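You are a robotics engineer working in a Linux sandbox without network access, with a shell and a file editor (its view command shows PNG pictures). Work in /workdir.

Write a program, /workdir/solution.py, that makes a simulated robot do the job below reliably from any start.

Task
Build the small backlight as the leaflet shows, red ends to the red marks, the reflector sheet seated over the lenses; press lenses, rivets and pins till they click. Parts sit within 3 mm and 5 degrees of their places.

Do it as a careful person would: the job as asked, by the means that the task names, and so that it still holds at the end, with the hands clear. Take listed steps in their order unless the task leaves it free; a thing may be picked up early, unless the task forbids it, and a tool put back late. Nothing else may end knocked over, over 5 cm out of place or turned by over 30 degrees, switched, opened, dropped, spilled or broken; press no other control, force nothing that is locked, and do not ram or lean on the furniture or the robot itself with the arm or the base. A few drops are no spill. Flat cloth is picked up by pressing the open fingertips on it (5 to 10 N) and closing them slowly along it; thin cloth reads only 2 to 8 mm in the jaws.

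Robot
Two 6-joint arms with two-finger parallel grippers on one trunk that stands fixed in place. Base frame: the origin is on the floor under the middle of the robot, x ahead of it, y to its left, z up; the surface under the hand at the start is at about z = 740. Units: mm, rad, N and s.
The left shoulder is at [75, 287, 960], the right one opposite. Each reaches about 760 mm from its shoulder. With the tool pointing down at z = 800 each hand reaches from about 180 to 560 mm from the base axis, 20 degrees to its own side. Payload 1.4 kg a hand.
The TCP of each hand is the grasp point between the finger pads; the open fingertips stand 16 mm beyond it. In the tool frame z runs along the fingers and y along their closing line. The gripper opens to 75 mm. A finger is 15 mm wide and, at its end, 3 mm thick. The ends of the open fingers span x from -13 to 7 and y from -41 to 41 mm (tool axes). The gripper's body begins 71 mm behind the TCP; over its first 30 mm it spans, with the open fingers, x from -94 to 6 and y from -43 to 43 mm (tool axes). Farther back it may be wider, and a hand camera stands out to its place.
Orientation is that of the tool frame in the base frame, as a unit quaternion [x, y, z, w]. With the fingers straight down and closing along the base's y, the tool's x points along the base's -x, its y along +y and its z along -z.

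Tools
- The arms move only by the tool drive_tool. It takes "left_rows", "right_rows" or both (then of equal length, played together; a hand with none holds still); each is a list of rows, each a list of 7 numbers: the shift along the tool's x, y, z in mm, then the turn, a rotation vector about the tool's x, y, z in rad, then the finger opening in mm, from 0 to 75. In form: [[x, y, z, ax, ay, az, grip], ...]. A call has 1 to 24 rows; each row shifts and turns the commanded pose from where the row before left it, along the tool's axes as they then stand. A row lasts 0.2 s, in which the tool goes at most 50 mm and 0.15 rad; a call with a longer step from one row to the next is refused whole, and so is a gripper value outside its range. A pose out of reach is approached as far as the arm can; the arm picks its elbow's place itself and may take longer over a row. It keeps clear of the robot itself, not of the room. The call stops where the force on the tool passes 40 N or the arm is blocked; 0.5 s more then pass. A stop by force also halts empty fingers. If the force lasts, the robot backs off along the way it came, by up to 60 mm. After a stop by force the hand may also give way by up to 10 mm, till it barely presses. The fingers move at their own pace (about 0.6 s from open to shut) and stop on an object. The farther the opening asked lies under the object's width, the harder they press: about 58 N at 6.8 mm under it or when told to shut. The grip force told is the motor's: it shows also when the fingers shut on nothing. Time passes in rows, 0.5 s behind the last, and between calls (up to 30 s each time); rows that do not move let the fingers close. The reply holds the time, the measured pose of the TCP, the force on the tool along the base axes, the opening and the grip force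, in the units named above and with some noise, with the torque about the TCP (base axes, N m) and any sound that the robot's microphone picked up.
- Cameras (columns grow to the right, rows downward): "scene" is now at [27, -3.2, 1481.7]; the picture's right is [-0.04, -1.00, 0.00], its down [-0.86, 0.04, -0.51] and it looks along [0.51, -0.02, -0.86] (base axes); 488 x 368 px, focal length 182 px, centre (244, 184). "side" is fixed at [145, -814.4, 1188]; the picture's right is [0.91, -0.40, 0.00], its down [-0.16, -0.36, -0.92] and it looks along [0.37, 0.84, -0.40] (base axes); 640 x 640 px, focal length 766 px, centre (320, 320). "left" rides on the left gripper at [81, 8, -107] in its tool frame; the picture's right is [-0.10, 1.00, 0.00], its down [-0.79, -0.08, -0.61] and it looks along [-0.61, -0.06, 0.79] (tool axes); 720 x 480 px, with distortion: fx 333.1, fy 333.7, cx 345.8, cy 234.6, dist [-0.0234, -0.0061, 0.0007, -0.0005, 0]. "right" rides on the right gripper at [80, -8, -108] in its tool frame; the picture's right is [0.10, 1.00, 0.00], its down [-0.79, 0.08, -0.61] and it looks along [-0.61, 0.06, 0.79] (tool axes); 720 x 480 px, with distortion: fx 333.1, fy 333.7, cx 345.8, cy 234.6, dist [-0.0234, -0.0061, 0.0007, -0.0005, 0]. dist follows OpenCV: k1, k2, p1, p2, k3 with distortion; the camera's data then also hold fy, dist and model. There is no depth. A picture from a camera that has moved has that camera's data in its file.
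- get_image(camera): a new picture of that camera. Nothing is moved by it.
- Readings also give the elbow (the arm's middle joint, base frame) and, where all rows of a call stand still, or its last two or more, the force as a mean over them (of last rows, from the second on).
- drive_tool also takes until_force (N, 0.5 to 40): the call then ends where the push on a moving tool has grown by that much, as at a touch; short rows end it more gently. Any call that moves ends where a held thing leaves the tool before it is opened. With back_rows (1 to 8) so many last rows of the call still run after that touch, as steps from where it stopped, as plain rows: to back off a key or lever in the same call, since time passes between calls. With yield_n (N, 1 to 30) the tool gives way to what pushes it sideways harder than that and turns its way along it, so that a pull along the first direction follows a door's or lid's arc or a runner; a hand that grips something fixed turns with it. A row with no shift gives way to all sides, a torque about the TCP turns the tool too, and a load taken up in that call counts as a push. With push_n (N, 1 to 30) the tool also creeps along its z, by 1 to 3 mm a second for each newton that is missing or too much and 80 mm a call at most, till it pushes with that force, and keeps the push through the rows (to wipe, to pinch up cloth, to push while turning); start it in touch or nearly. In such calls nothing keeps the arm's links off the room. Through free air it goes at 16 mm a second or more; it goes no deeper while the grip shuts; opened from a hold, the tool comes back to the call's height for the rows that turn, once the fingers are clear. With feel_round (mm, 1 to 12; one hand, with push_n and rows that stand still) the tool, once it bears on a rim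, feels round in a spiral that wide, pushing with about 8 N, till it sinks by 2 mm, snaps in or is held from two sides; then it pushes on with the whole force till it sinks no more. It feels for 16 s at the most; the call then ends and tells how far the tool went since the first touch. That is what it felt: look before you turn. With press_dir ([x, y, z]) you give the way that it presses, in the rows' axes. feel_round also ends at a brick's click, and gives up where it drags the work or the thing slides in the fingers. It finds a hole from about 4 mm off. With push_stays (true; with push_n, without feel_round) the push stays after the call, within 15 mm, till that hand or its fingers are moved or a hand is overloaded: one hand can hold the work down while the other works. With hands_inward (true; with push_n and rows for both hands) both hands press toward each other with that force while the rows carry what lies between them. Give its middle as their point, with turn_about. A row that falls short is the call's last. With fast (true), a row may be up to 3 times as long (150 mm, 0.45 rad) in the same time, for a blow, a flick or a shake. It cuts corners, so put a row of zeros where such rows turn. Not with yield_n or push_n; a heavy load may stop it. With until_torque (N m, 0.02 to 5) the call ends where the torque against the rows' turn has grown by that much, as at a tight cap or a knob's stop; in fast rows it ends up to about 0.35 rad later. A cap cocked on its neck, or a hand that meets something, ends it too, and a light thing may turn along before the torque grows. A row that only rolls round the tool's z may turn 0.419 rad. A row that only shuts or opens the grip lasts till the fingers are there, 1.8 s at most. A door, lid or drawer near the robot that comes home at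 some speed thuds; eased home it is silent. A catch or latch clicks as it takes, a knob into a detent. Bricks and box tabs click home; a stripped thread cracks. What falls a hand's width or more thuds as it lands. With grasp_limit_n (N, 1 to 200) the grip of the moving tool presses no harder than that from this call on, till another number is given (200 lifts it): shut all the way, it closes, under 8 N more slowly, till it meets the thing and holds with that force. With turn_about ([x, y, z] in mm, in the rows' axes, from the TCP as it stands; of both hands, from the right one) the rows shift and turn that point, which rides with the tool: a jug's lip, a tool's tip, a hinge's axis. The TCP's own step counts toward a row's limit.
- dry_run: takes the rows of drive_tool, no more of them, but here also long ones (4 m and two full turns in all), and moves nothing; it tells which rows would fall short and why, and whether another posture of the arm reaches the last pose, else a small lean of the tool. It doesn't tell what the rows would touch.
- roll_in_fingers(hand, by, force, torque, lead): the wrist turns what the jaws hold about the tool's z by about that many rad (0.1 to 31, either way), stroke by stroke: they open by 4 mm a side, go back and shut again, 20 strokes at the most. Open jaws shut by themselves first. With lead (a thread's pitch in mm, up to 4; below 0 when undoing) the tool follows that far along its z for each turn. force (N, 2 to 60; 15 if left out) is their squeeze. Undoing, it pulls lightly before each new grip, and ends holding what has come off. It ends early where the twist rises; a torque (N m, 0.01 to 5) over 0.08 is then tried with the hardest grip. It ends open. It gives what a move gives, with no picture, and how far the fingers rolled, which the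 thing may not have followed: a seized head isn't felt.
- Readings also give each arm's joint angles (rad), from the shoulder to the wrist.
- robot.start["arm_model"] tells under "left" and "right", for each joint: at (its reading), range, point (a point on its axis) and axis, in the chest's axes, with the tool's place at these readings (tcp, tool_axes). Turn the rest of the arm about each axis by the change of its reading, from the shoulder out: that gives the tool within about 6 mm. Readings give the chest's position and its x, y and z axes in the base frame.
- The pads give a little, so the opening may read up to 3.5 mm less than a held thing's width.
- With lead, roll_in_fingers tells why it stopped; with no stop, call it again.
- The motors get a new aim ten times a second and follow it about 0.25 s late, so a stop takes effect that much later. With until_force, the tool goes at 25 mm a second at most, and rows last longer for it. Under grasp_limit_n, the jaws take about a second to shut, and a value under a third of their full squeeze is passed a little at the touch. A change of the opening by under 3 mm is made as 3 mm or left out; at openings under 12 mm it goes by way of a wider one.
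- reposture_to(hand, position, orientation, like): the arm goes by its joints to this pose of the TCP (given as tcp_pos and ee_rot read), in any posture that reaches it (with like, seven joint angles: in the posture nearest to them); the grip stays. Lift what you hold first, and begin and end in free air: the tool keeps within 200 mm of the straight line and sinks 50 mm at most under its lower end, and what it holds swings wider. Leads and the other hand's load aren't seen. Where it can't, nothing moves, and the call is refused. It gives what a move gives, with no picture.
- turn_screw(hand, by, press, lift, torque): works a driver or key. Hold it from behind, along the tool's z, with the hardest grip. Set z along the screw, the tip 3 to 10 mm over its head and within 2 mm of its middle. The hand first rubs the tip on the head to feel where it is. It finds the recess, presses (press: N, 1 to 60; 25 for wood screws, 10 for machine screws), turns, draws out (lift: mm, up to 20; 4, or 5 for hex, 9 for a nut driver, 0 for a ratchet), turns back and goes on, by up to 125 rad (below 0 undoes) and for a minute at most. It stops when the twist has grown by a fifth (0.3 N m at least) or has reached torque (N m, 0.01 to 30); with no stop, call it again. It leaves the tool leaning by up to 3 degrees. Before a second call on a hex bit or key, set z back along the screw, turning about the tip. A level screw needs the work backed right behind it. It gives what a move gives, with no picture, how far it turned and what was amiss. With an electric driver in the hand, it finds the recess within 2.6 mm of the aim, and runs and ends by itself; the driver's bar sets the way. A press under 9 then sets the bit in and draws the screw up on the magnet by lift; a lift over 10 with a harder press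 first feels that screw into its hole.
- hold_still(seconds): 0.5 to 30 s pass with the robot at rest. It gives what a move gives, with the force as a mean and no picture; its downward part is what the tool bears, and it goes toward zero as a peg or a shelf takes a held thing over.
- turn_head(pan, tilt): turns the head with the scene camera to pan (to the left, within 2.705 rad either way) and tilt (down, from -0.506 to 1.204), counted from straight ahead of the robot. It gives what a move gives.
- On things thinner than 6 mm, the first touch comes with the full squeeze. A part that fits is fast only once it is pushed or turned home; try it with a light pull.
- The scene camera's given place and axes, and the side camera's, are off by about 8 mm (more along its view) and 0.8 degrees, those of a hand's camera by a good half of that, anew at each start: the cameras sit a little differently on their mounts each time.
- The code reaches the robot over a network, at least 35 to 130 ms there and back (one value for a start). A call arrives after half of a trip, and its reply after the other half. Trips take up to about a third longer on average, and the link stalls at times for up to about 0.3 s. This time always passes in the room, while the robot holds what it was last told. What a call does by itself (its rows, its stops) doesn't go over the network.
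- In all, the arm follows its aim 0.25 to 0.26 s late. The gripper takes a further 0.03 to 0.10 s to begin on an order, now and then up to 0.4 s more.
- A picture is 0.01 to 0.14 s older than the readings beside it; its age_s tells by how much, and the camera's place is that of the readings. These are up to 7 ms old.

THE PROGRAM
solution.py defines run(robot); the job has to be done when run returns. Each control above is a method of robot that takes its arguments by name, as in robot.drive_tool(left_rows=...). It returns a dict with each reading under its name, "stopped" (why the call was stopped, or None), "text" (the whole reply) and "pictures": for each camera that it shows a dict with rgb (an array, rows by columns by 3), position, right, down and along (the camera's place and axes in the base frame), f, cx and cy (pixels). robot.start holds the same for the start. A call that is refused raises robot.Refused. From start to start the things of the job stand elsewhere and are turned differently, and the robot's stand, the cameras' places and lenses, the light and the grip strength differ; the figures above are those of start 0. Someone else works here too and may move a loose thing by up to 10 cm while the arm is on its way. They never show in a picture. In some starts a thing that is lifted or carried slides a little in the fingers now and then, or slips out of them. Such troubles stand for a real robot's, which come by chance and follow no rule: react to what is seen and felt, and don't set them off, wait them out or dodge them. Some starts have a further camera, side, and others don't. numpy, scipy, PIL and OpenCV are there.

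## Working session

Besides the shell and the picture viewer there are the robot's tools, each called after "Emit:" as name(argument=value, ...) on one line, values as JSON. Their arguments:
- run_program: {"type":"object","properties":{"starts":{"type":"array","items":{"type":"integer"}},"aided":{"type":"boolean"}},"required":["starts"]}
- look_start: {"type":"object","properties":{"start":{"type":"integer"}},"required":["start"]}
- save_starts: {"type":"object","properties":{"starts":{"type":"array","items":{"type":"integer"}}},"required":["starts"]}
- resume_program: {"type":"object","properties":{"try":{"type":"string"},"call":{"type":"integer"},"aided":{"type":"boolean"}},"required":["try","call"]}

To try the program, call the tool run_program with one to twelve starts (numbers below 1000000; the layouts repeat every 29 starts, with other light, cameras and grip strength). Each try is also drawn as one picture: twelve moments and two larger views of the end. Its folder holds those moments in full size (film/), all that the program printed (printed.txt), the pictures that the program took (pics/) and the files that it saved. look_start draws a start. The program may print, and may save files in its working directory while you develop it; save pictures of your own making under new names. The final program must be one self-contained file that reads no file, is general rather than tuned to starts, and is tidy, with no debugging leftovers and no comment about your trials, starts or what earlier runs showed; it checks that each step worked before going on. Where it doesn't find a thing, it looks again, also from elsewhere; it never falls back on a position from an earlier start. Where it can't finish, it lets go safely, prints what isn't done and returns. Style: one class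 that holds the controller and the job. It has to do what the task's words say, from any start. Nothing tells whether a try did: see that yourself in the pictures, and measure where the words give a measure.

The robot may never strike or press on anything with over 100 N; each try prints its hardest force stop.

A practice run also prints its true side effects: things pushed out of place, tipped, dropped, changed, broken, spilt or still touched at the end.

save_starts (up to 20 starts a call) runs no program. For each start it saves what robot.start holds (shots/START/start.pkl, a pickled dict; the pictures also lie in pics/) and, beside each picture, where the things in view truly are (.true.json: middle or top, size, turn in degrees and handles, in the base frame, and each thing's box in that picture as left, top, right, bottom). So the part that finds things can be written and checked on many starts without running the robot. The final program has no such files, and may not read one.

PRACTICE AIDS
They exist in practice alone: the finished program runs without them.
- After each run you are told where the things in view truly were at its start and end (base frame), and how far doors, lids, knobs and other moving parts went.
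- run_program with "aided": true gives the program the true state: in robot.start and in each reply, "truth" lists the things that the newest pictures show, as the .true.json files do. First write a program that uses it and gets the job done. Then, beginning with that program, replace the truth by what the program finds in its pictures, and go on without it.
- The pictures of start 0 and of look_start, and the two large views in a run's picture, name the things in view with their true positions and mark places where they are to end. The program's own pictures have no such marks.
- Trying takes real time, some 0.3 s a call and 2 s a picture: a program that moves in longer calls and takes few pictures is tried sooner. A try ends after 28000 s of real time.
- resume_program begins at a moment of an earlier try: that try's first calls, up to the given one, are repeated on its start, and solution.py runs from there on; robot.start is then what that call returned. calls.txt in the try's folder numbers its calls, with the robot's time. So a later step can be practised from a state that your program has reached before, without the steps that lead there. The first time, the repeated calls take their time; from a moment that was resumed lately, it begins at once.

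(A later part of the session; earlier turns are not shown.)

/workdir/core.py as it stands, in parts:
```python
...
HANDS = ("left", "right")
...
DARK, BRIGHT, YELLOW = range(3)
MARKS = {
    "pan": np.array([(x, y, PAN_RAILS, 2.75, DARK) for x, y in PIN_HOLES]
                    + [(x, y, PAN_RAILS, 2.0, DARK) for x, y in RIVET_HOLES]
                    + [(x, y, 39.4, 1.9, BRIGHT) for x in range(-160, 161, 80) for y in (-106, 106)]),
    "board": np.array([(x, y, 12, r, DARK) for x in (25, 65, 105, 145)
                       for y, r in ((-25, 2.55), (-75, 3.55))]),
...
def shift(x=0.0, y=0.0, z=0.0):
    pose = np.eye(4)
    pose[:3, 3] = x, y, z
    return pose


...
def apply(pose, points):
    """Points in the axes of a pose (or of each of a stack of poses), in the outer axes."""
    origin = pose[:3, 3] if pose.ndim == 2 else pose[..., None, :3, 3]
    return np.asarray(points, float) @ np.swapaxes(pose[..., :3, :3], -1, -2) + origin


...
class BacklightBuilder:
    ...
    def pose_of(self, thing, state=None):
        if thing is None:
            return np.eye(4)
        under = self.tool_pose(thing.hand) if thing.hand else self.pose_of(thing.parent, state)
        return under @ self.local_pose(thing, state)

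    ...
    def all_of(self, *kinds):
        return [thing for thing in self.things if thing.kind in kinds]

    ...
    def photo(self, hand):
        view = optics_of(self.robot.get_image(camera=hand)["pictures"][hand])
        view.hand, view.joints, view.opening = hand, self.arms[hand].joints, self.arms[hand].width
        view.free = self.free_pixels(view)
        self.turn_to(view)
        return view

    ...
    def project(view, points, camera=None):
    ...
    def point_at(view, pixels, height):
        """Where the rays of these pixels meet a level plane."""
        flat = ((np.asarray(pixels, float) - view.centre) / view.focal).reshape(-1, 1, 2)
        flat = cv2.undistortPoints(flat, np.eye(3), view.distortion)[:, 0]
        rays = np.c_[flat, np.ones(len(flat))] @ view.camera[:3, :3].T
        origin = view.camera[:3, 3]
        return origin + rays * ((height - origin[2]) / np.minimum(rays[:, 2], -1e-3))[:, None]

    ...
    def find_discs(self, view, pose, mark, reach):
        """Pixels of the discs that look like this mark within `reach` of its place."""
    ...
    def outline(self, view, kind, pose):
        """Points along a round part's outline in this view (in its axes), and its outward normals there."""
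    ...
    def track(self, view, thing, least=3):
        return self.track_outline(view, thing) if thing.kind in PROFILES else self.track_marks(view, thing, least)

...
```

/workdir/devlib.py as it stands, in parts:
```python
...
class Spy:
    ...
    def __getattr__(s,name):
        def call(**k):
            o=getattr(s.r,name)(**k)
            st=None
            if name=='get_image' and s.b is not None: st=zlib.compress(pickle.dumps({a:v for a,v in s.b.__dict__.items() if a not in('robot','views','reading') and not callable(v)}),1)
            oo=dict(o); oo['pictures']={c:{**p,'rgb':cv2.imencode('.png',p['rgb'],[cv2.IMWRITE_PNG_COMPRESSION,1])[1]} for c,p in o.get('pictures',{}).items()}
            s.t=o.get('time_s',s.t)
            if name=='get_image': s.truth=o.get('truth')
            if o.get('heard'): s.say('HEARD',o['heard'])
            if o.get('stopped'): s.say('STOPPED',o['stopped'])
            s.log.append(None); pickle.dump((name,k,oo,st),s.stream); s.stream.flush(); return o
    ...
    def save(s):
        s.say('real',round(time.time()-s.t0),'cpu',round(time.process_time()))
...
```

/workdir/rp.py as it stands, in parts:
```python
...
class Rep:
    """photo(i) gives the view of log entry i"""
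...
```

```bash
cd /workdir && cat mont.py; cat > sh.py <<'E'
"""python3 sh.py run i j k ... [-c x0,y0,x1,y1] : montage of logged pictures with model overlay (state before the picture)"""
import sys; from rp import *
a=sys.argv[1:]; crop=None; raw='-r' in a
if raw: a.remove('-r')
if '-c' in a: k=a.index('-c'); crop=list(map(int,a[k+1].split(','))); del a[k:k+2]
R=Rep(a[0]); ims=[]
for i in map(int,a[1:]):
    if R.L[i][1]['camera'] not in HANDS:
        ims.append(cv2.resize(list(dec(R.L[i][2])['pictures'].values())[0]['rgb'],(720,480),interpolation=cv2.INTER_CUBIC)); continue
    v=R.photo(i,True); b=R.b; im=v.rgb.astype('u1'); x0,y0,x1,y1=crop or (0,0,720,480); s=min(720/(x1-x0),480/(y1-y0))
    im=cv2.resize(im[y0:y1,x0:x1],None,fx=s,fy=s,interpolation=cv2.INTER_CUBIC)
    for t in b.things*(not raw):
        P=b.pose_of(t)
        if apply(inverse(v.camera),P[:3,3])[2]<20: continue
        pts=MARKS[t.kind][:,:3] if t.kind in MARKS else b.outline(v,t.kind,P)[0][::3]
        for p in b.project(v,apply(P,pts)): cv2.circle(im,tuple((((p-[x0,y0]+.5)*s-.5)*16).astype(int)),20 if t.kind in MARKS else 10,(255,0,0) if t.kind!='strip' else (0,0,255),-1,cv2.LINE_AA,4)
    cv2.putText(im,str(i),(5,20),0,.7,(255,255,0),2); ims.append(im)
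while len(ims)%2 and len(ims)>1: ims.append(ims[0]*0)
save('m',np.vstack([np.hstack(ims[k:k+2]) for k in range(0,len(ims),2)]))
E
python3 sh.py 012_start0 65 70 72 82; grep -n -A400 "fit_one lens" runs/012_start1/dev.txt | grep -v "look " | cut -d- -f2- | cut -c1-150 | head -150
```

```text
import sys, cv2, numpy as np
def mont(ims, cols, labels=None):
    h=max(i.shape[0] for i in ims); w=max(i.shape[1] for i in ims)
    rows=(len(ims)+cols-1)//cols
    out=np.zeros((rows*h,cols*w,3),np.uint8)
    for k,i in enumerate(ims):
        r,c=divmod(k,cols)
        out[r*h:r*h+i.shape[0],c*w:c*w+i.shape[1]]=i
        if labels: cv2.putText(out,str(labels[k]),(c*w+4,r*h+16),0,0.55,(0,255,255),2)
    return out
121:[83 143s] fit_one lens
[83 143s]  pick left lens#14[ 303.  -102.9  761. ]y0t0 cost0.1 lean12 -> (103.0, 34.0, 11.0)
[86 149s]     mv [ 303.6 -104.   765.4] miss [ 0.3 -0.3  2. ] F [-0.08  0.39  1.04] w 31.8
[88 150s]     mv [ 303.6 -104.   762.9] miss [-0.1  0.9 -0.1] F [-0.64  1.54  0.64] w 31.8
[89 151s]     grip (0, 50) 17.8 [ 303.5 -102.9  762.7]
[90 152s]     mv [ 303.5 -102.9  802.7] miss [-0.3 -0.3 -2.4] F [ 0.13  0.35 -1.27] w 17.8
[90 152s]  deliver left lens#14[ 303.2 -103.   798.6]y0t0 cost0.1 lean12 -> (103.0, 34.0, 11.0)
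[92 155s]   load w 17.8 [0. 0. 0. 0. 0. 0.]
[93 157s]     mv [504.7 129.1 759.7] miss [0.7 0.4 0.6] F [-0.26 -0.29  0.86] w 17.8
[94 157s]   load w 17.8 [0. 0. 0. 0. 0. 0.]
[94 157s]   press_home left  5
[95 158s]      mv [504.7 129.1 757.7] miss [-0.3  0.4 -0.1] F [0.08 0.12 0.77] w 17.8
[96 159s]      mv [504.7 129.1 753.7] miss [-0.9 -0.1 -0.2] F [ 0.78 -0.48  2.75] w 17.8
[97 160s]      mv [504.7 129.1 753.7] miss [-0.2  0.3 -0.1] F [-1.72  0.4   0.69] w 17.8
[98 162s]      mv [504.7 129.1 745.7] miss [-0.4  0.5  6. ] F [-3.01  1.31 11.24] w 17.8
[99 163s]      mv [504.7 129.1 741.3] miss [-0.8  0.5  9.3] F [-1.94  0.76 15.45] w 17.8
[99 164s]    HEARD snap
[100 164s]      mv [504.7 129.1 737.8] miss [-1.   0.5 11.3] F [-2.24  1.02 19.43] w 17.8
[101 165s]      mv [504.7 129.1 752.7] miss [-0.2 -0.2 -0.1] F [-1.1 -0.5  1.3] w 17.8
[101 165s]   let_go left [103.   0.   3.] strip#12[502.4 232.2 748. ]y-89t0
[102 166s]      grip (27,) 27.8 [504.5 128.4 752.7]
[103 167s]      mv [504.5 128.4 787.7] miss [-0.9  1.  -1.8] F [ 0.08  0.07 -1.54] w 27.8
147:[103 167s] fit_one lens
[103 167s]  pick left lens#16[ 344.9 -102.9  761. ]y0t0 cost0.1 lean16 -> (35.0, 34.0, 11.0)
[106 172s]     mv [ 345.7 -104.3  765.8] miss [0.2 0.2 0.2] F [ 0.29 -1.16  0.43] w 31.4
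[108 173s]     mv [ 345.7 -104.3  763.3] miss [ 0.3 -0.1 -0.3] F [-0.18  0.64  1.12] w 31.4
[109 174s]     grip (0, 50) 17.8 [ 345.7 -104.5  763. ]
[110 176s]     mv [ 345.7 -104.5  803. ] miss [-0.6 -1.  -3.4] F [-0.49  0.86 -1.14] w 17.8
[110 176s]  deliver left lens#16[ 344.2 -104.   797.6]y-0t0 cost0.1 lean16 -> (35.0, 34.0, 11.0)
[112 178s]   load w 17.8 [0. 0. 0. 0. 0. 0.]
[113 180s]     mv [505.  196.4 760. ] miss [1.1 0.4 3.5] F [0.23 0.54 1.01] w 17.8
[114 180s]   load w 17.8 [0. 0. 0. 0. 0. 0.]
[114 180s]   press_home left  5
[115 181s]      mv [504.8 196.4 758. ] miss [0.6 0.2 0.6] F [-1.79  0.75  1.  ] w 17.8
[116 182s]      mv [504.8 196.4 758. ] miss [0.6 0.2 0.6] F [-1.96  0.48  0.75] w 17.8
[117 184s]      mv [504.8 196.4 758. ] miss [1.3 0.1 0.1] F [-3.02  0.84  0.61] w 17.8
[118 185s]      mv [504.8 196.4 754. ] miss [ 0.8 -0.4  1.1] F [-0.23  0.18  0.92] w 17.8
[119 186s]      mv [504.8 196.4 754. ] miss [0.1 0.5 0. ] F [-0.85  0.26  1.8 ] w 17.8
[119 187s]    HEARD snap
[120 187s]      mv [504.8 196.4 746. ] miss [0.3 0.9 5.5] F [-0.26  0.11 11.36] w 17.8
[121 188s]      mv [504.8 196.4 753. ] miss [0.7 1.  0.3] F [ 1.9 -0.7  3.4] w 17.8
[121 188s]   let_go left [35.  0.  3.] strip#12[502.5 232.  748. ]y-89t0
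[122 189s]      grip (27,) 27.4 [505.4 196.6 753.1]
[123 190s]      mv [505.4 196.6 788.1] miss [-0.   1.2 -1.7] F [ 1.34 -0.08 -1.65] w 27.8
173:[123 190s] fit_one lens
[123 190s]  pick left lens#15[ 303. -153.  761.]y0t0 cost0.2 lean16 -> (-35.0, 34.0, 11.0)
[126 196s]     mv [ 303.8 -154.4  765.8] miss [-0.3 -0.1  0.9] F [ 0.39 -1.01  0.49] w 31.4
[128 197s]     mv [ 303.8 -154.4  763.3] miss [-1.   0.1  1. ] F [-0.42  0.18  1.11] w 31.4
[129 199s]     mv [ 303.8 -154.4  763.3] miss [-1.2  0.7 -0.8] F [-1.61  3.07  0.19] w 31.4
[130 200s]     mv [ 303.8 -154.4  763.3] miss [-0.5  1.1 -1.6] F [ 0.89 -1.74  0.02] w 31.4
[131 201s]     mv [ 303.8 -154.4  763.3] miss [ 0.6 -0.  -0. ] F [-2.22  3.72  0.34] w 31.4
[132 202s]     grip (0, 50) 17.8 [ 304.3 -154.6  763.3]
[133 203s]     mv [ 304.3 -154.6  803.3] miss [-0.8  1.7 -0.7] F [-0.21 -0.05 -1.41] w 17.8
[133 203s]  deliver left lens#15[ 302.4 -151.2  800.3]y0t0 cost0.2 lean16 -> (-35.0, 34.0, 11.0)
[135 207s]   load w 17.8 [0. 0. 0. 0. 0. 0.]
[136 208s]     mv [503.9 266.6 760.3] miss [1.1 0.5 1.5] F [-0.43  0.41  1.06] w 17.8
[137 208s]   load w 17.8 [0. 0. 0. 0. 0. 0.]
[137 208s]   press_home left  5
[138 210s]      mv [503.9 266.5 758.3] miss [0.9 1.1 0.2] F [-0.23  0.57  1.03] w 17.8
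[139 211s]      mv [503.9 266.5 758.3] miss [-0.1  0.5 -0.6] F [1.18 0.54 0.08] w 17.8
[140 212s]      mv [503.9 266.5 754.3] miss [0.3 0.1 0.3] F [-0.22  0.25  1.63] w 17.8
[140 213s]    HEARD snap
[141 213s]      mv [503.9 266.5 746.3] miss [-0.2 -0.1  5.6] F [-1.37  0.46 12.23] w 17.8
[142 214s]      mv [503.9 266.5 753.3] miss [0.4 0.2 0.3] F [2.3 0.5 1.5] w 17.8
[142 214s]   let_go left [-35.   0.   3.] strip#12[502.5 231.8 748. ]y-89t0
[143 215s]      grip (27,) 27.8 [504.1 266.4 753.4]
[144 216s]      mv [504.1 266.4 788.4] miss [-0.2  1.1 -0.4] F [ 0.67 -0.18 -1.37] w 27.8
200:[144 216s] fit_one lens
[144 216s]  pick left lens#18[ 386.8 -102.9  761. ]y0t0 cost0.2 lean16 -> (-103.0, 34.0, 11.0)
[147 221s]     mv [ 387.8 -104.1  765.8] miss [-0.5  2.9  1.3] F [ 0.38 -0.47  0.59] w 31.4
[149 223s]     mv [ 387.8 -104.1  763.3] miss [-0.5  1.  -0.2] F [-2.32  3.2   0.83] w 31.4
[150 224s]     mv [ 387.8 -104.1  763.3] miss [ 0.1 -0.3 -0. ] F [-2.96  3.76  0.45] w 31.4
[151 225s]     grip (0, 50) 17.8 [ 388.3 -103.7  762.3]
[152 226s]     mv [ 388.3 -103.7  802.3] miss [ 0.6 -0.3 -3.7] F [ 1.32 -2.02 -1.42] w 17.8
[152 226s]  deliver left lens#18[ 387.8 -102.8  797.3]y-0t0 cost0.2 lean16 -> (-103.0, 34.0, 11.0)
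[154 230s]   load w 17.8 [0. 0. 0. 0. 0. 0.]
[155 231s]     mv [502.4 334.7 759.3] miss [0.9 0.1 1.5] F [-2.88  0.14  0.66] w 17.8
[156 231s]   load w 17.8 [0. 0. 0. 0. 0. 0.]
[156 231s]   press_home left  5
[157 232s]      mv [502.4 334.6 757.3] miss [ 1.3 -0.2  1.7] F [-0.96  0.23  1.61] w 17.8
[158 234s]      mv [502.4 334.6 757.3] miss [ 1.2 -0.2  1.7] F [-0.16  0.03  0.78] w 17.8
[159 235s]      mv [502.4 334.6 757.3] miss [1.1 0.2 1.4] F [-0.61  0.2   1.21] w 17.8
[160 236s]      mv [502.4 334.6 753.3] miss [0.1 0.  1.2] F [-0.71 -0.02  1.26] w 17.8
[161 237s]      mv [502.4 334.6 745.3] miss [-0.7 -0.3  6. ] F [-1.41  0.17 13.15] w 17.8
[162 238s]      mv [502.4 334.6 741.7] miss [-0.8 -0.1  8.6] F [-6.33 -0.34 18.66] w 17.8
[163 240s]      mv [502.4 334.6 738.2] miss [-1.  -0.  11.1] F [-5.71  0.17 24.93] w 17.8
[164 241s]      mv [501.4 334.6 757.3] miss [-0.3 -0.6 -1.7] F [ 2.93  0.8  -1.29] w 17.8
[165 242s]      mv [501.4 334.6 757.3] miss [ 1.6 -0.4 -0.3] F [-0.99  0.03 -0.56] w 17.8
[166 243s]      mv [501.4 334.6 757.3] miss [ 1.6 -0.2 -0.1] F [ 1.64  0.12 -0.77] w 17.8
[167 243s]    load w 17.8 [0. 0. 0. 0. 0. 0.]
[168 245s]      mv [501.5 334.7 753.3] miss [1.2 0.  2.2] F [ 0.07 -0.12  1.29] w 17.8
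[169 246s]      mv [501.5 334.7 753.3] miss [-0.  -0.5  0.5] F [1.17 0.53 0.56] w 17.8
[170 247s]      mv [501.5 334.7 745.3] miss [-0.1  0.1  5.5] F [-1.6  -0.19 12.47] w 17.8
[171 248s]      mv [501.5 334.7 741.8] miss [-0.3 -0.2  8.2] F [-2.98  0.09 17.75] w 17.8
[172 250s]      mv [501.5 334.7 738.3] miss [-0.6 -0.5 10.6] F [-4.02 -0.02 23.97] w 17.8
[173 251s]      mv [503.8 334.7 757.3] miss [-1.7 -0.5 -0.6] F [ 2.52  0.41 -1.68] w 17.8
[174 252s]      mv [503.8 334.7 757.3] miss [-0.1 -0.1  0. ] F [-1.56 -0.47 -0.18] w 17.8
[175 253s]      mv [503.8 334.7 753.3] miss [ 0.1 -0.3  0.8] F [-1.56 -0.2   0.86] w 17.8
[176 254s]      mv [503.8 334.7 745.3] miss [-0.4 -0.2  6.5] F [-3.18 -0.31 14.91] w 17.8
[177 256s]      mv [503.8 334.7 741.8] miss [-0.3 -0.7  9.2] F [-5.94 -0.28 20.2 ] w 17.8
[178 257s]      mv [503.8 334.7 738.3] miss [-0.6 -0.3 11.8] F [-6.18 -0.22 26.58] w 17.8
[179 258s]      mv [501.8 335.2 757.3] miss [-0.3 -1.1 -1. ] F [ 2.11  0.59 -1.62] w 17.8
[180 259s]      mv [501.8 335.2 757.3] miss [ 0.7 -0.5  0. ] F [-0.1  -0.2  -0.35] w 17.8
[181 260s]      mv [501.8 335.2 757.3] miss [ 0.8 -0.5  0.1] F [-1.08 -0.13 -0.22] w 17.8
[182 260s]    load w 17.8 [0. 0. 0. 0. 0. 0.]
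[183 262s]      mv [501.7 335.4 753.3] miss [-0.1  0.6  1.5] F [-0.74 -0.38  1.4 ] w 17.8
[184 263s]      mv [501.7 335.4 753.3] miss [-0.1  0.6  1.5] F [-0.55 -0.43  0.92] w 17.8
[185 264s]      mv [501.7 335.4 753.3] miss [-0.2  0.6  0.1] F [0.26 0.07 1.01] w 17.8
[186 266s]      mv [501.7 335.4 745.3] miss [-0.2  0.1  5.5] F [-2.56 -0.38 13.06] w 17.8
[187 267s]      mv [501.7 335.4 741.8] miss [-0.5  0.2  8.1] F [-3.76 -0.65 18.37] w 17.8
[188 268s]      mv [501.7 335.4 738.3] miss [-0.6  0.3 10.5] F [-6.3  -0.42 24.36] w 17.8
[189 269s]      mv [503.4 335.4 757.3] miss [-0.8 -0.3 -1.8] F [-0.24 -0.07 -1.26] w 17.8
[190 270s]      mv [503.4 335.4 757.3] miss [-0.7 -0.3 -1.6] F [-0.41  0.34 -1.02] w 17.8
[191 272s]      mv [503.4 335.4 757.3] miss [-0.1  0.2 -0.8] F [-0.06 -0.09 -1.46] w 17.8
[192 273s]      mv [503.4 335.4 753.3] miss [1.3 0.3 1.1] F [-1.07 -0.17  0.92] w 17.8
[193 274s]      mv [503.4 335.4 753.3] miss [1.2 0.4 0.9] F [-0.6  -0.04  0.55] w 17.8
[194 275s]      mv [503.4 335.4 753.3] miss [1.3 0.3 0.8] F [2.06 0.07 1.99] w 17.8
[195 276s]      mv [503.4 335.4 745.8] miss [0.4 0.2 6.4] F [-0.61 -0.06 15.54] w 17.8
[196 278s]      mv [503.4 335.4 742.3] miss [ 0.6 -0.   8.9] F [-1.84 -0.01 20.7 ] w 17.8
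[197 279s]      mv [502.7 334.4 757.3] miss [-1.5 -0.3 -2.9] F [ 3.99  0.87 -1.38] w 17.8
[198 280s]      mv [502.7 334.4 757.3] miss [-0.8 -0.5 -1. ] F [-0.82  0.18 -1.17] w 17.8
[199 281s]      mv [502.7 334.4 757.3] miss [-0.8 -0.5 -1. ] F [-0.16  0.62 -0.83] w 17.8
[200 281s]    load w 17.8 [0. 0. 0. 0. 0. 0.]
[201 283s]      mv [502.9 333.9 753.3] miss [ 0.1 -0.   1.8] F [-2.98 -0.26  0.86] w 17.8
[202 284s]      mv [502.9 333.9 745.3] miss [-1.   0.2  5.9] F [-4.35  0.07 11.01] w 17.8
[203 285s]      mv [502.9 333.9 741.6] miss [-1.3 -0.1  8.4] F [-6.65 -0.27 17.44] w 17.8
[204 286s]      mv [502.9 333.9 738.1] miss [-1.6 -0.  11. ] F [-5.45  0.09 23.02] w 17.8
[205 288s]      mv [500.6 334.4 757.3] miss [ 0.4 -0.7 -1.2] F [ 4.18  0.41 -1.56] w 17.8
[206 289s]      mv [500.6 334.4 757.3] miss [0.6 0.2 0. ] F [ 0.27 -0.13 -0.43] w 17.8
[207 290s]      mv [500.6 334.4 757.3] miss [0.7 0.2 0. ] F [-1.13 -0.04 -0.3 ] w 17.8
[208 291s]      mv [500.6 334.4 753.3] miss [0.8 0.5 1.6] F [ 0.11 -0.14  1.41] w 17.8
[209 292s]      mv [500.6 334.4 753.3] miss [0.1 0.8 0.2] F [ 0.44 -0.09  0.45] w 17.8
[210 294s]      mv [500.6 334.4 753.3] miss [0.1 0.6 0.3] F [-0.7   0.19  1.04] w 17.8
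[211 295s]      mv [500.6 334.4 745.3] miss [ 0.1 -0.2  5.8] F [-1.52  0.23 10.83] w 17.8
[212 296s]      mv [500.6 334.4 741.3] miss [-0.1  0.6  8.6] F [-3.74 -0.33 18.21] w 17.8
[213 297s]      mv [500.6 334.4 737.8] miss [-0.1 -0.1 11.2] F [-5.67 -0.18 23.2 ] w 17.8
[213 297s]    EXC RuntimeError('the lens did not click')
[213 297s] withdraw
[214 298s]    mv [500.5 334.3 784. ] miss [-0.2 -0.1  0. ] F [ 0.12 -0.03 -1.34] w 17.8
[215 300s] take_stock
280:[217 303s] fit_one lens
[217 303s]  deliver left lens#18[163.3 503.7 972.1]y114t19 cost6.1 lean16 -> [329.  -1. 752.]
[219 311s]   load w 17.8 [0. 0. 0. 0. 0. 0.]
[220 312s]     mv [330.   -2.2 758.3] miss [ 1.3 -0.2 -0.9] F [-0.02  0.01  0.91] w 17.8
[221 312s]   load w 17.8 [0. 0. 0. 0. 0. 0.]
[222 313s]     mv [330.   -2.2 753.8] miss [ 0.5 -0.1 -0.3] F [-1.96  2.76  3.4 ] w 17.8
[223 315s]     mv [330.   -2.2 751.3] miss [-0.  -0.1  1.7] F [ 0.59  0.13 10.07] w 17.8
[223 315s]   let_go left [329.  -1. 752.] None
[224 316s]      grip (27,) 26.6 [331.7  -0.9 752.8]
[225 317s]      mv [331.7  -0.9 787.8] miss [-1.6  1.2 -4.1] F [-0.45  0.53 -1.29] w 26.6
```

View /workdir/tmp/m.png

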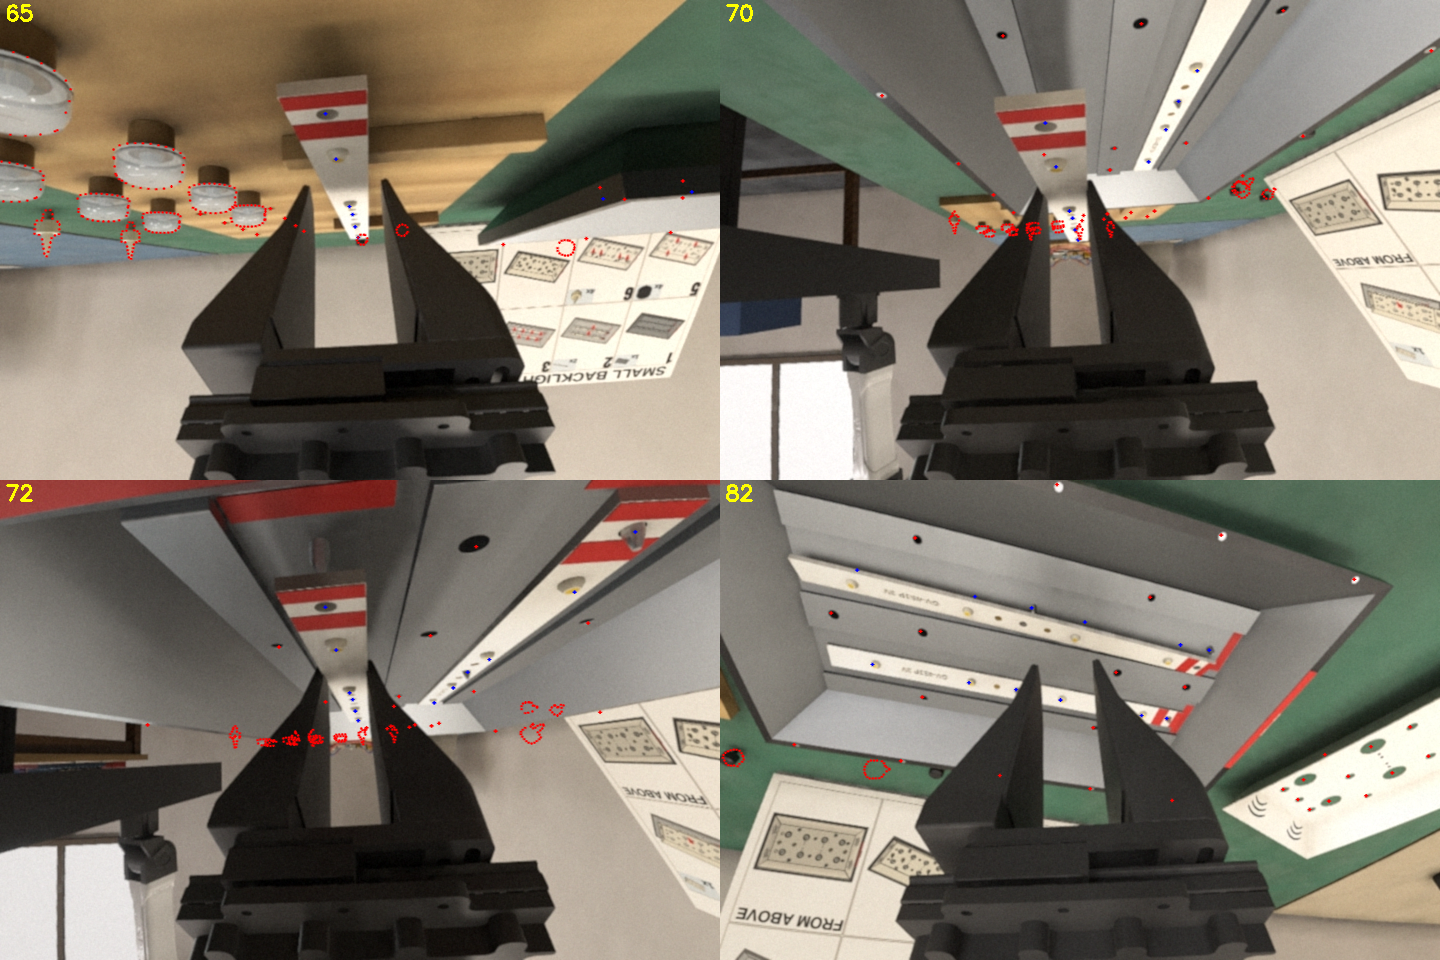

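```bash
cd /workdir && sed -n '291,700p' runs/012_start1/dev.txt | grep -v "look \|load w" | awk '/ mv /{ if ($0 ~ /[ \[][12][0-9]\.[0-9 ]*\] w/) print; next} {print}' | cut -c1-130 | head -150; ls tmp/*.py; ls runs
```

```text
[225 317s]  pick left lens#18[329.  -1. 752.]y0t0 cost0.0 lean8 -> (-103.0, 34.0, 11.0)
[231 322s]     grip (0, 50) 17.8 [329.7  -2.  753.2]
[232 324s]  deliver left lens#18[327.3  -0.2 789.2]y0t0 cost0.0 lean8 -> (-103.0, 34.0, 11.0)
[236 328s]   press_home left  5
[243 337s]      mv [500.9 334.4 745.2] miss [-0.7  0.6  5.5] F [-0.29  0.19 11.36] w 17.8
[244 338s]      mv [500.9 334.4 741.2] miss [-1.3  0.6  8.7] F [-0.91  0.05 16.35] w 17.8
[244 339s]    HEARD snap
[245 339s]      mv [500.9 334.4 737.7] miss [-1.5  0.4 10.7] F [-0.96  0.36 21.86] w 17.8
[245 340s]    HEARD pop
[246 340s]   let_go left [-103.    0.    3.] strip#12[501.4 231.4 748. ]y-89t0
[247 341s]      grip (27,) 26.6 [500.3 334.7 752.3]
[248 342s] fit_one lens
[248 342s]  pick left lens#17[ 343.7 -152.8  761. ]y0t0 cost0.3 lean20 -> (103.0, -34.0, 11.0)
[254 351s]     grip (0, 50) 17.8 [ 344.8 -153.4  762.9]
[255 352s]  deliver left lens#17[ 343.8 -151.8  799.3]y-0t0 cost0.3 lean20 -> (103.0, -34.0, 11.0)
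[259 356s]   press_home left  5
[264 362s]      mv [436.2 126.8 745.9] miss [0.2 0.  6.1] F [-4.62  2.35 15.01] w 17.8
[265 364s]      mv [436.2 126.8 742.4] miss [0.2 0.2 8.5] F [-6.82  2.87 23.38] w 17.8
[271 370s]      mv [435.6 127.4 745.9] miss [ 0.1 -0.4  5.6] F [-3.52  2.2  15.29] w 17.8
[272 371s]      mv [435.6 127.4 742.4] miss [ 0.2 -0.4  8.2] F [-6.4   3.72 22.99] w 17.8
[279 380s]      mv [437.3 126.4 746.1] miss [ 0.3 -0.   6.6] F [-3.86  1.85 17.61] w 17.8
[280 381s]      mv [437.3 126.4 742.6] miss [-0.1 -0.2  9. ] F [-5.43  2.51 25.33] w 17.8
[286 387s]      mv [434.9 128.1 745.9] miss [0.  0.4 5.4] F [-4.56  2.04 16.25] w 17.8
[287 388s]      mv [434.9 128.1 742.4] miss [0.2 0.4 8.1] F [-4.59  2.24 22.76] w 17.8
[294 397s]      mv [437.2 126.8 747.8] miss [ 0.2 -0.2  5. ] F [-4.08  2.26 14.51] w 17.8
[295 398s]      mv [437.2 126.8 744.3] miss [0.  0.3 7.7] F [-4.68  2.   21.93] w 17.8
[303 407s]      mv [437.  127.3 745.9] miss [-1.2 -0.2  5.6] F [-3.52  1.84 18.43] w 17.8
[304 408s]      mv [437.  127.3 742.4] miss [-1.1 -0.1  8.1] F [-7.02  3.26 25.37] w 17.8
[309 414s]      mv [436.3 126.1 745.9] miss [0.1 0.1 5.6] F [-5.34  2.51 15.95] w 17.8
[310 416s]      mv [436.3 126.1 742.4] miss [-0.3 -0.1  8.3] F [-5.36  3.12 23.19] w 17.8
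[310 416s]    EXC RuntimeError('the lens did not click')
[310 416s] withdraw
[312 418s] take_stock
[314 422s] fit_one lens
[314 422s]  deliver left lens#17[162.1 504.5 971. ]y125t23 cost6.1 lean20 -> [309. -53. 752.]
[320 435s]   let_go left [309. -53. 752.] None
[321 436s]      grip (27,) 27.4 [310.3 -53.8 753.8]
[322 437s]  pick left lens#17[309. -53. 752.]y0t0 cost0.0 lean8 -> (103.0, -34.0, 11.0)
[328 443s]     grip (0, 50) 17.8 [309.2 -54.3 753.2]
[329 444s]  deliver left lens#17[309.2 -54.2 790.9]y0t0 cost0.0 lean8 -> (103.0, -34.0, 11.0)
[333 448s]   press_home left  5
[338 454s]      mv [436.6 127.1 745.2] miss [-0.4  0.5  6. ] F [-3.02  1.69 13.58] w 17.8
[338 455s]    HEARD snap
[339 455s]      mv [436.6 127.1 741.7] miss [-0.8  0.5  8. ] F [-1.74  1.   16.75] w 17.8
[340 456s]   let_go left [103.   0.   3.] strip#13[433.6 230.7 748. ]y-89t0
[341 457s]      grip (27,) 27.8 [435.9 126.3 752.4]
[342 458s] fit_one lens
[342 458s]  pick left lens#20[ 427.8 -102.6  761. ]y0t0 cost0.4 lean20 -> (35.0, -34.0, 11.0)
[349 466s]     grip (0, 50) 17.8 [ 428.6 -104.   763.8]
[350 468s]  deliver left lens#20[ 425.5 -102.   798.3]y-0t0 cost0.4 lean20 -> (35.0, -34.0, 11.0)
[354 472s]   press_home left  5
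[361 480s]      mv [435.7 195.  746.8] miss [-0.9 -0.7  5.7] F [-5.94  2.28 19.75] w 17.8
[361 482s]    HEARD snap
[362 482s]      mv [435.7 195.  743.3] miss [-1.1  0.   7.4] F [-6.59  2.29 26.34] w 17.8
[363 482s]   let_go left [35.  0.  3.] strip#13[433.5 230.5 748. ]y-89t0
[364 484s]      grip (27,) 26.6 [435.  194.8 753.7]
[365 485s] fit_one lens
[365 485s]  pick left lens#19[ 386.  -152.4  761. ]y0t0 cost0.5 lean24 -> (-35.0, -34.0, 11.0)
[372 493s]     grip (0, 50) 17.8 [ 388.2 -154.5  764.4]
[373 494s]  deliver left lens#19[ 387.3 -151.2  797.9]y-0t0 cost0.5 lean24 -> (-35.0, -34.0, 11.0)
[377 499s]   press_home left  5
[379 503s]    HEARD snap
[380 503s]      mv [435.6 265.5 747.4] miss [-0.5  1.3  5. ] F [-8.21  0.26 22.01] w 17.8
[381 504s]   let_go left [-35.   0.   3.] strip#13[433.4 230.5 748. ]y-89t0
[382 505s]      grip (27,) 27.8 [435.3 267.1 754. ]
[383 506s] fit_one lens
[383 506s]  pick left lens#21[ 427.9 -152.4  761. ]y0t0 cost0.8 lean28 -> (-103.0, -34.0, 11.0)
[389 513s]     grip (0, 50) 17.8 [ 428.3 -153.1  762.1]
[390 514s]  deliver left lens#21[ 427.1 -151.3  797.5]y0t0 cost0.8 lean28 -> (-103.0, -34.0, 11.0)
[394 520s]   press_home left  5
[399 526s]      mv [431.8 333.3 745.5] miss [ 0.6 -0.2  5.9] F [-8.62 -0.19 28.55] w 17.8
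[405 532s]      mv [430.8 333.5 745.5] miss [1.2 0.1 5.7] F [-8.51 -0.28 25.14] w 17.8
[412 541s]      mv [433.1 333.5 745.1] miss [5.1 0.4 6.5] F [-8.5  -0.87 22.46] w 17.8
[419 548s]      mv [430.3 333.8 746.5] miss [1.9 0.5 5.1] F [-6.6  -0.98 20.8 ] w 17.8
[427 558s]      mv [430.1 333.8 745.4] miss [2.2 0.1 5.6] F [-8.35 -0.19 26.39] w 17.8
[434 565s]      mv [430.2 333.7 745.3] miss [2.4 0.6 6.3] F [-8.58 -0.67 21.85] w 17.8
[441 574s]      mv [429.9 333.7 745.4] miss [2.  0.6 5.5] F [-9.28 -0.83 27.92] w 17.8
[441 574s]    EXC RuntimeError('the lens did not click')
[441 574s] withdraw
[443 576s] take_stock
[445 579s] fit_one lens
[445 579s]  EXC RuntimeError('no hand can bring a lens to its place')
[445 579s] withdraw
[446 583s] take_stock
[447 583s] fit_one lens
[447 583s]  EXC RuntimeError('no hand can bring a lens to its place')
[447 583s] give_up
[447 583s]  EXC TypeError('<run_path>.shift() argument after * must be an iterable, not NoneType')
[447 583s] Traceback (most recent call last):
  File "solution.py", line 1539, in run
    builder.build()
    ~~~~~~~~~~~~~^^
  File "solution.py", line 1515, in build
    self.fit_one(kind)
    ~~~~~~~~~~~~^^^^^^
  File "solution.py", line 1591, in g
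    try: return f(b,*a,**k)
                ~^^^^^^^^^^
  File "solution.py", line 1498, in fit_one
    raise Setback(f"no hand can bring a {kind} to its place")
RuntimeError: no hand can bring a lens to its place

During handling of the above exception, another exception occurred:

Traceback (most recent call last):
  File "solution.py", line 1621, in run
    try: _run(r)
         ~~~~^^^
  File "solution.py", line 1542, in run
    builder.give_up()
    ~~~~~~~~~~~~~~~^^
  File "solution.py", line 1591, in g
    try: return f(b,*a,**k)
                ~^^^^^^^^^^
  File "solution.py", line 1529, in give_up
    self.deliver(self.plan(arm.held, None))
                 ~~~~~~~~~^^^^^^^^^^^^^^^^
  File "solution.py", line 989, in plan
    stops = [self.rate(self.stop_at_seat(part.kind, seat), part.kind, grasps, heights)]
                       ~~~~~~~~~~~~~~~~~^^^^^^^^^^^^^^^^^
  File "solution.py", line 1005, in stop_at_seat
    parent, pose = self.pan, shift(*seat)
                             ~~~~~^^^^^^^
TypeError: <run_path>.shift() argument after * must be an iterable, not NoneType

[447 583s] real 1046 cpu 47
tmp/a.py
tmp/b1.py
tmp/b2.py
tmp/b3.py
tmp/b4.py
tmp/b5.py
tmp/c1.py
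tmp/cov.py
tmp/e.py
tmp/f1.py
tmp/f2.py
tmp/g1.py
tmp/kin0.py
tmp/pl.py
tmp/s1.py
tmp/s2.py
tmp/s3.py
tmp/s4.py
tmp/s5.py
tmp/s6.py
tmp/s7.py
tmp/s8.py
tmp/t_exp1.py
tmp/t_exp2.py
tmp/t_exp3.py
tmp/t_full.py
tmp/t_step.py
tmp/t_survey.py
003_start0
004_start0
004_start29
005_start0
006_start0
006_start11
006_start2
006_start7
007_start0
008_start0
009_start0
010_start0
011_start15
011_start16
011_start2
011_start3
011_start7
012_start0
012_start1
```

```bash
cd /workdir && python3 sh.py 012_start1 114 156 167 182 -c 230,100,470,260 -r
```

```text
(no output)
```

View /workdir/tmp/m.png

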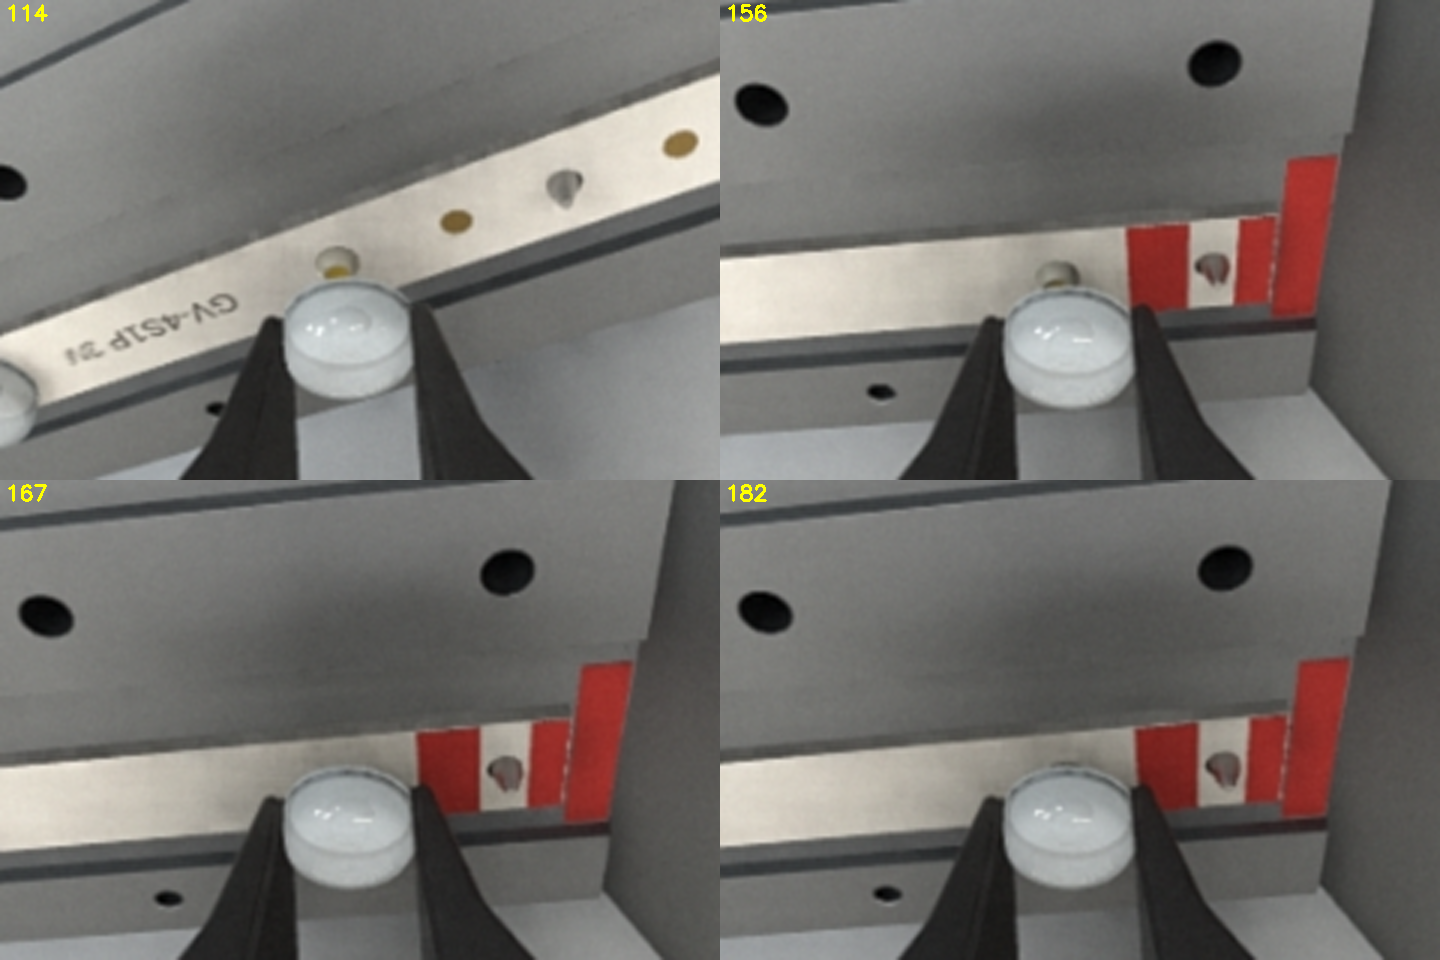

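```bash
cd /workdir && python3 sh.py 012_start0 30 32 34 28; grep " + [rp]i" runs/012_start1/dev.txt
```

```text
[28 55s]   + pin#22[ 426.5 -232.8  740. ]y0t0
[28 55s]   + pin#23[ 613.3 -208.6  740. ]y0t0
[31 63s]   + rivet#24[640.8 146.4 740. ]y0t0
[31 63s]   + rivet#25[643.8  82.8 747. ]y0t90
[31 63s]   + pin#26[647.5  -7.4 747. ]y-15t90
[34 72s]   + rivet#27[582.2 199.7 779.6]y-120t55
[34 72s]   + rivet#28[ 616.3 -312.3  740. ]y0t0
[39 83s]   + rivet#29[586.5 243.7 779.6]y-165t55
[39 83s]   + pin#30[ 634.3 -129.   747. ]y15t90
```

View /workdir/tmp/m.png

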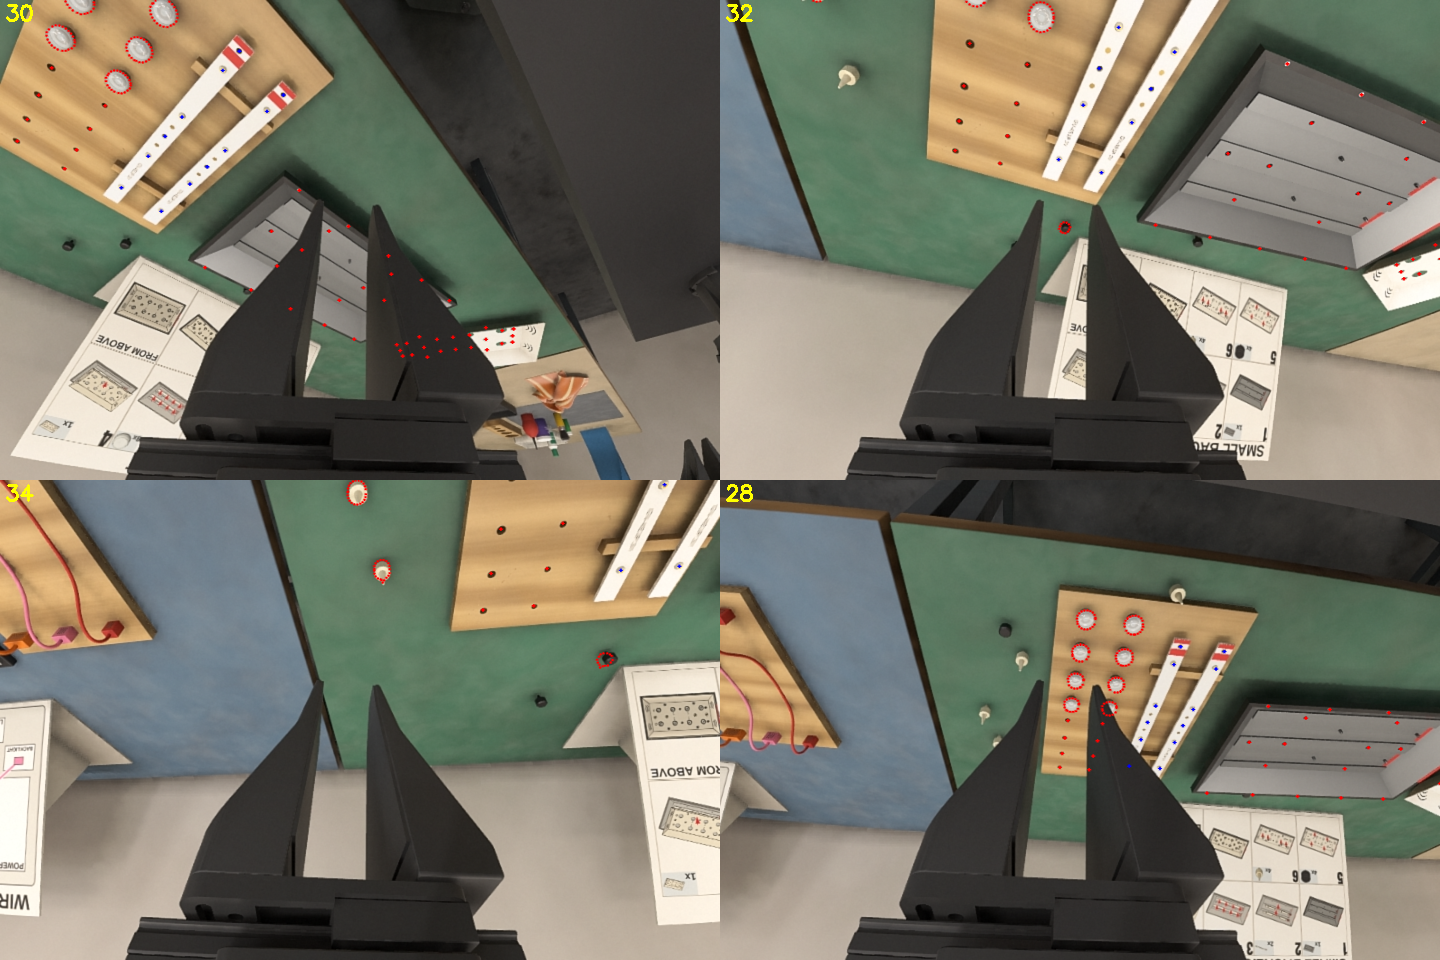

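```bash
cd /workdir && cat > tmp/a.py <<'E'
import sys; sys.path.insert(0,'/workdir')
from rp import *
R=Rep('012_start1'); ims=[]
for i,px in ((114,0),(156,-126)):
    v=R.photo(i,True); b=R.b; b.track(v,b.pan); s=b.all_of('strip')[0]; b.track(v,s); P=b.pose_of(s)
    if i==114:
        for x in (-15,15):
            for p in b.find_discs(v,P,(x,0,3,2.2,DARK),8): print(apply(inverse(P),b.point_at(v,p,751)))
    c=b.project(v,apply(P,[px,0,5])).astype(int); S=10
    im=cv2.resize(v.rgb[c[1]-20:c[1]+20,c[0]-20:c[0]+20].astype('u1'),None,fx=S,fy=S,interpolation=cv2.INTER_CUBIC)
    for z in (3,5,7,9,11): cv2.circle(im,tuple(((b.project(v,apply(P,[px,0,z]))-c+20.5)*S).astype(int)),2,(255,0,0),-1)
    ims.append(im)
R=Rep('012_start0')
for y in (-34,34):
    v=R.photo(72,True); b=R.b; b.track(v,b.pan); P=b.pose_of(b.pan)@shift(0,y,8)
    c=b.project(v,apply(P,[-126,0,5])).astype(int); S=5
    im=cv2.resize(v.rgb[c[1]-40:c[1]+40,c[0]-40:c[0]+40].astype('u1'),None,fx=S,fy=S,interpolation=cv2.INTER_CUBIC)
    for z in (0,3,5,7,9,11): cv2.circle(im,tuple(((b.project(v,apply(P,[-126,0,z]))-c+40.5)*S).astype(int)),2,(255,0,0),-1)
    ims.append(im)
for i in (20,22,24):
    v=R.photo(i,True); b=R.b
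    for t in b.all_of('board','strip'): b.track(v,t)
    for s in b.all_of('strip'):
        P=b.pose_of(s); print([apply(inverse(P),b.point_at(v,p,765))[0,:2].round(1).tolist() for x in (-16,16) for p in b.find_discs(v,P,(x,0,3,2.2,YELLOW),5)])
save('m',np.hstack(ims))
E
python3 tmp/a.py
```

```text
[[-15.8    0.27   3.  ]]
[[16.33  0.35  3.  ]]
[[-16.0, 0.1]]
[[-16.0, 0.1]]
[[-15.9, 0.0], [16.1, 0.1]]
[[-15.9, 0.0], [16.1, 0.0]]
[[-15.9, 0.1], [16.3, 0.2]]
[[-15.9, 0.1], [16.2, 0.1]]
```

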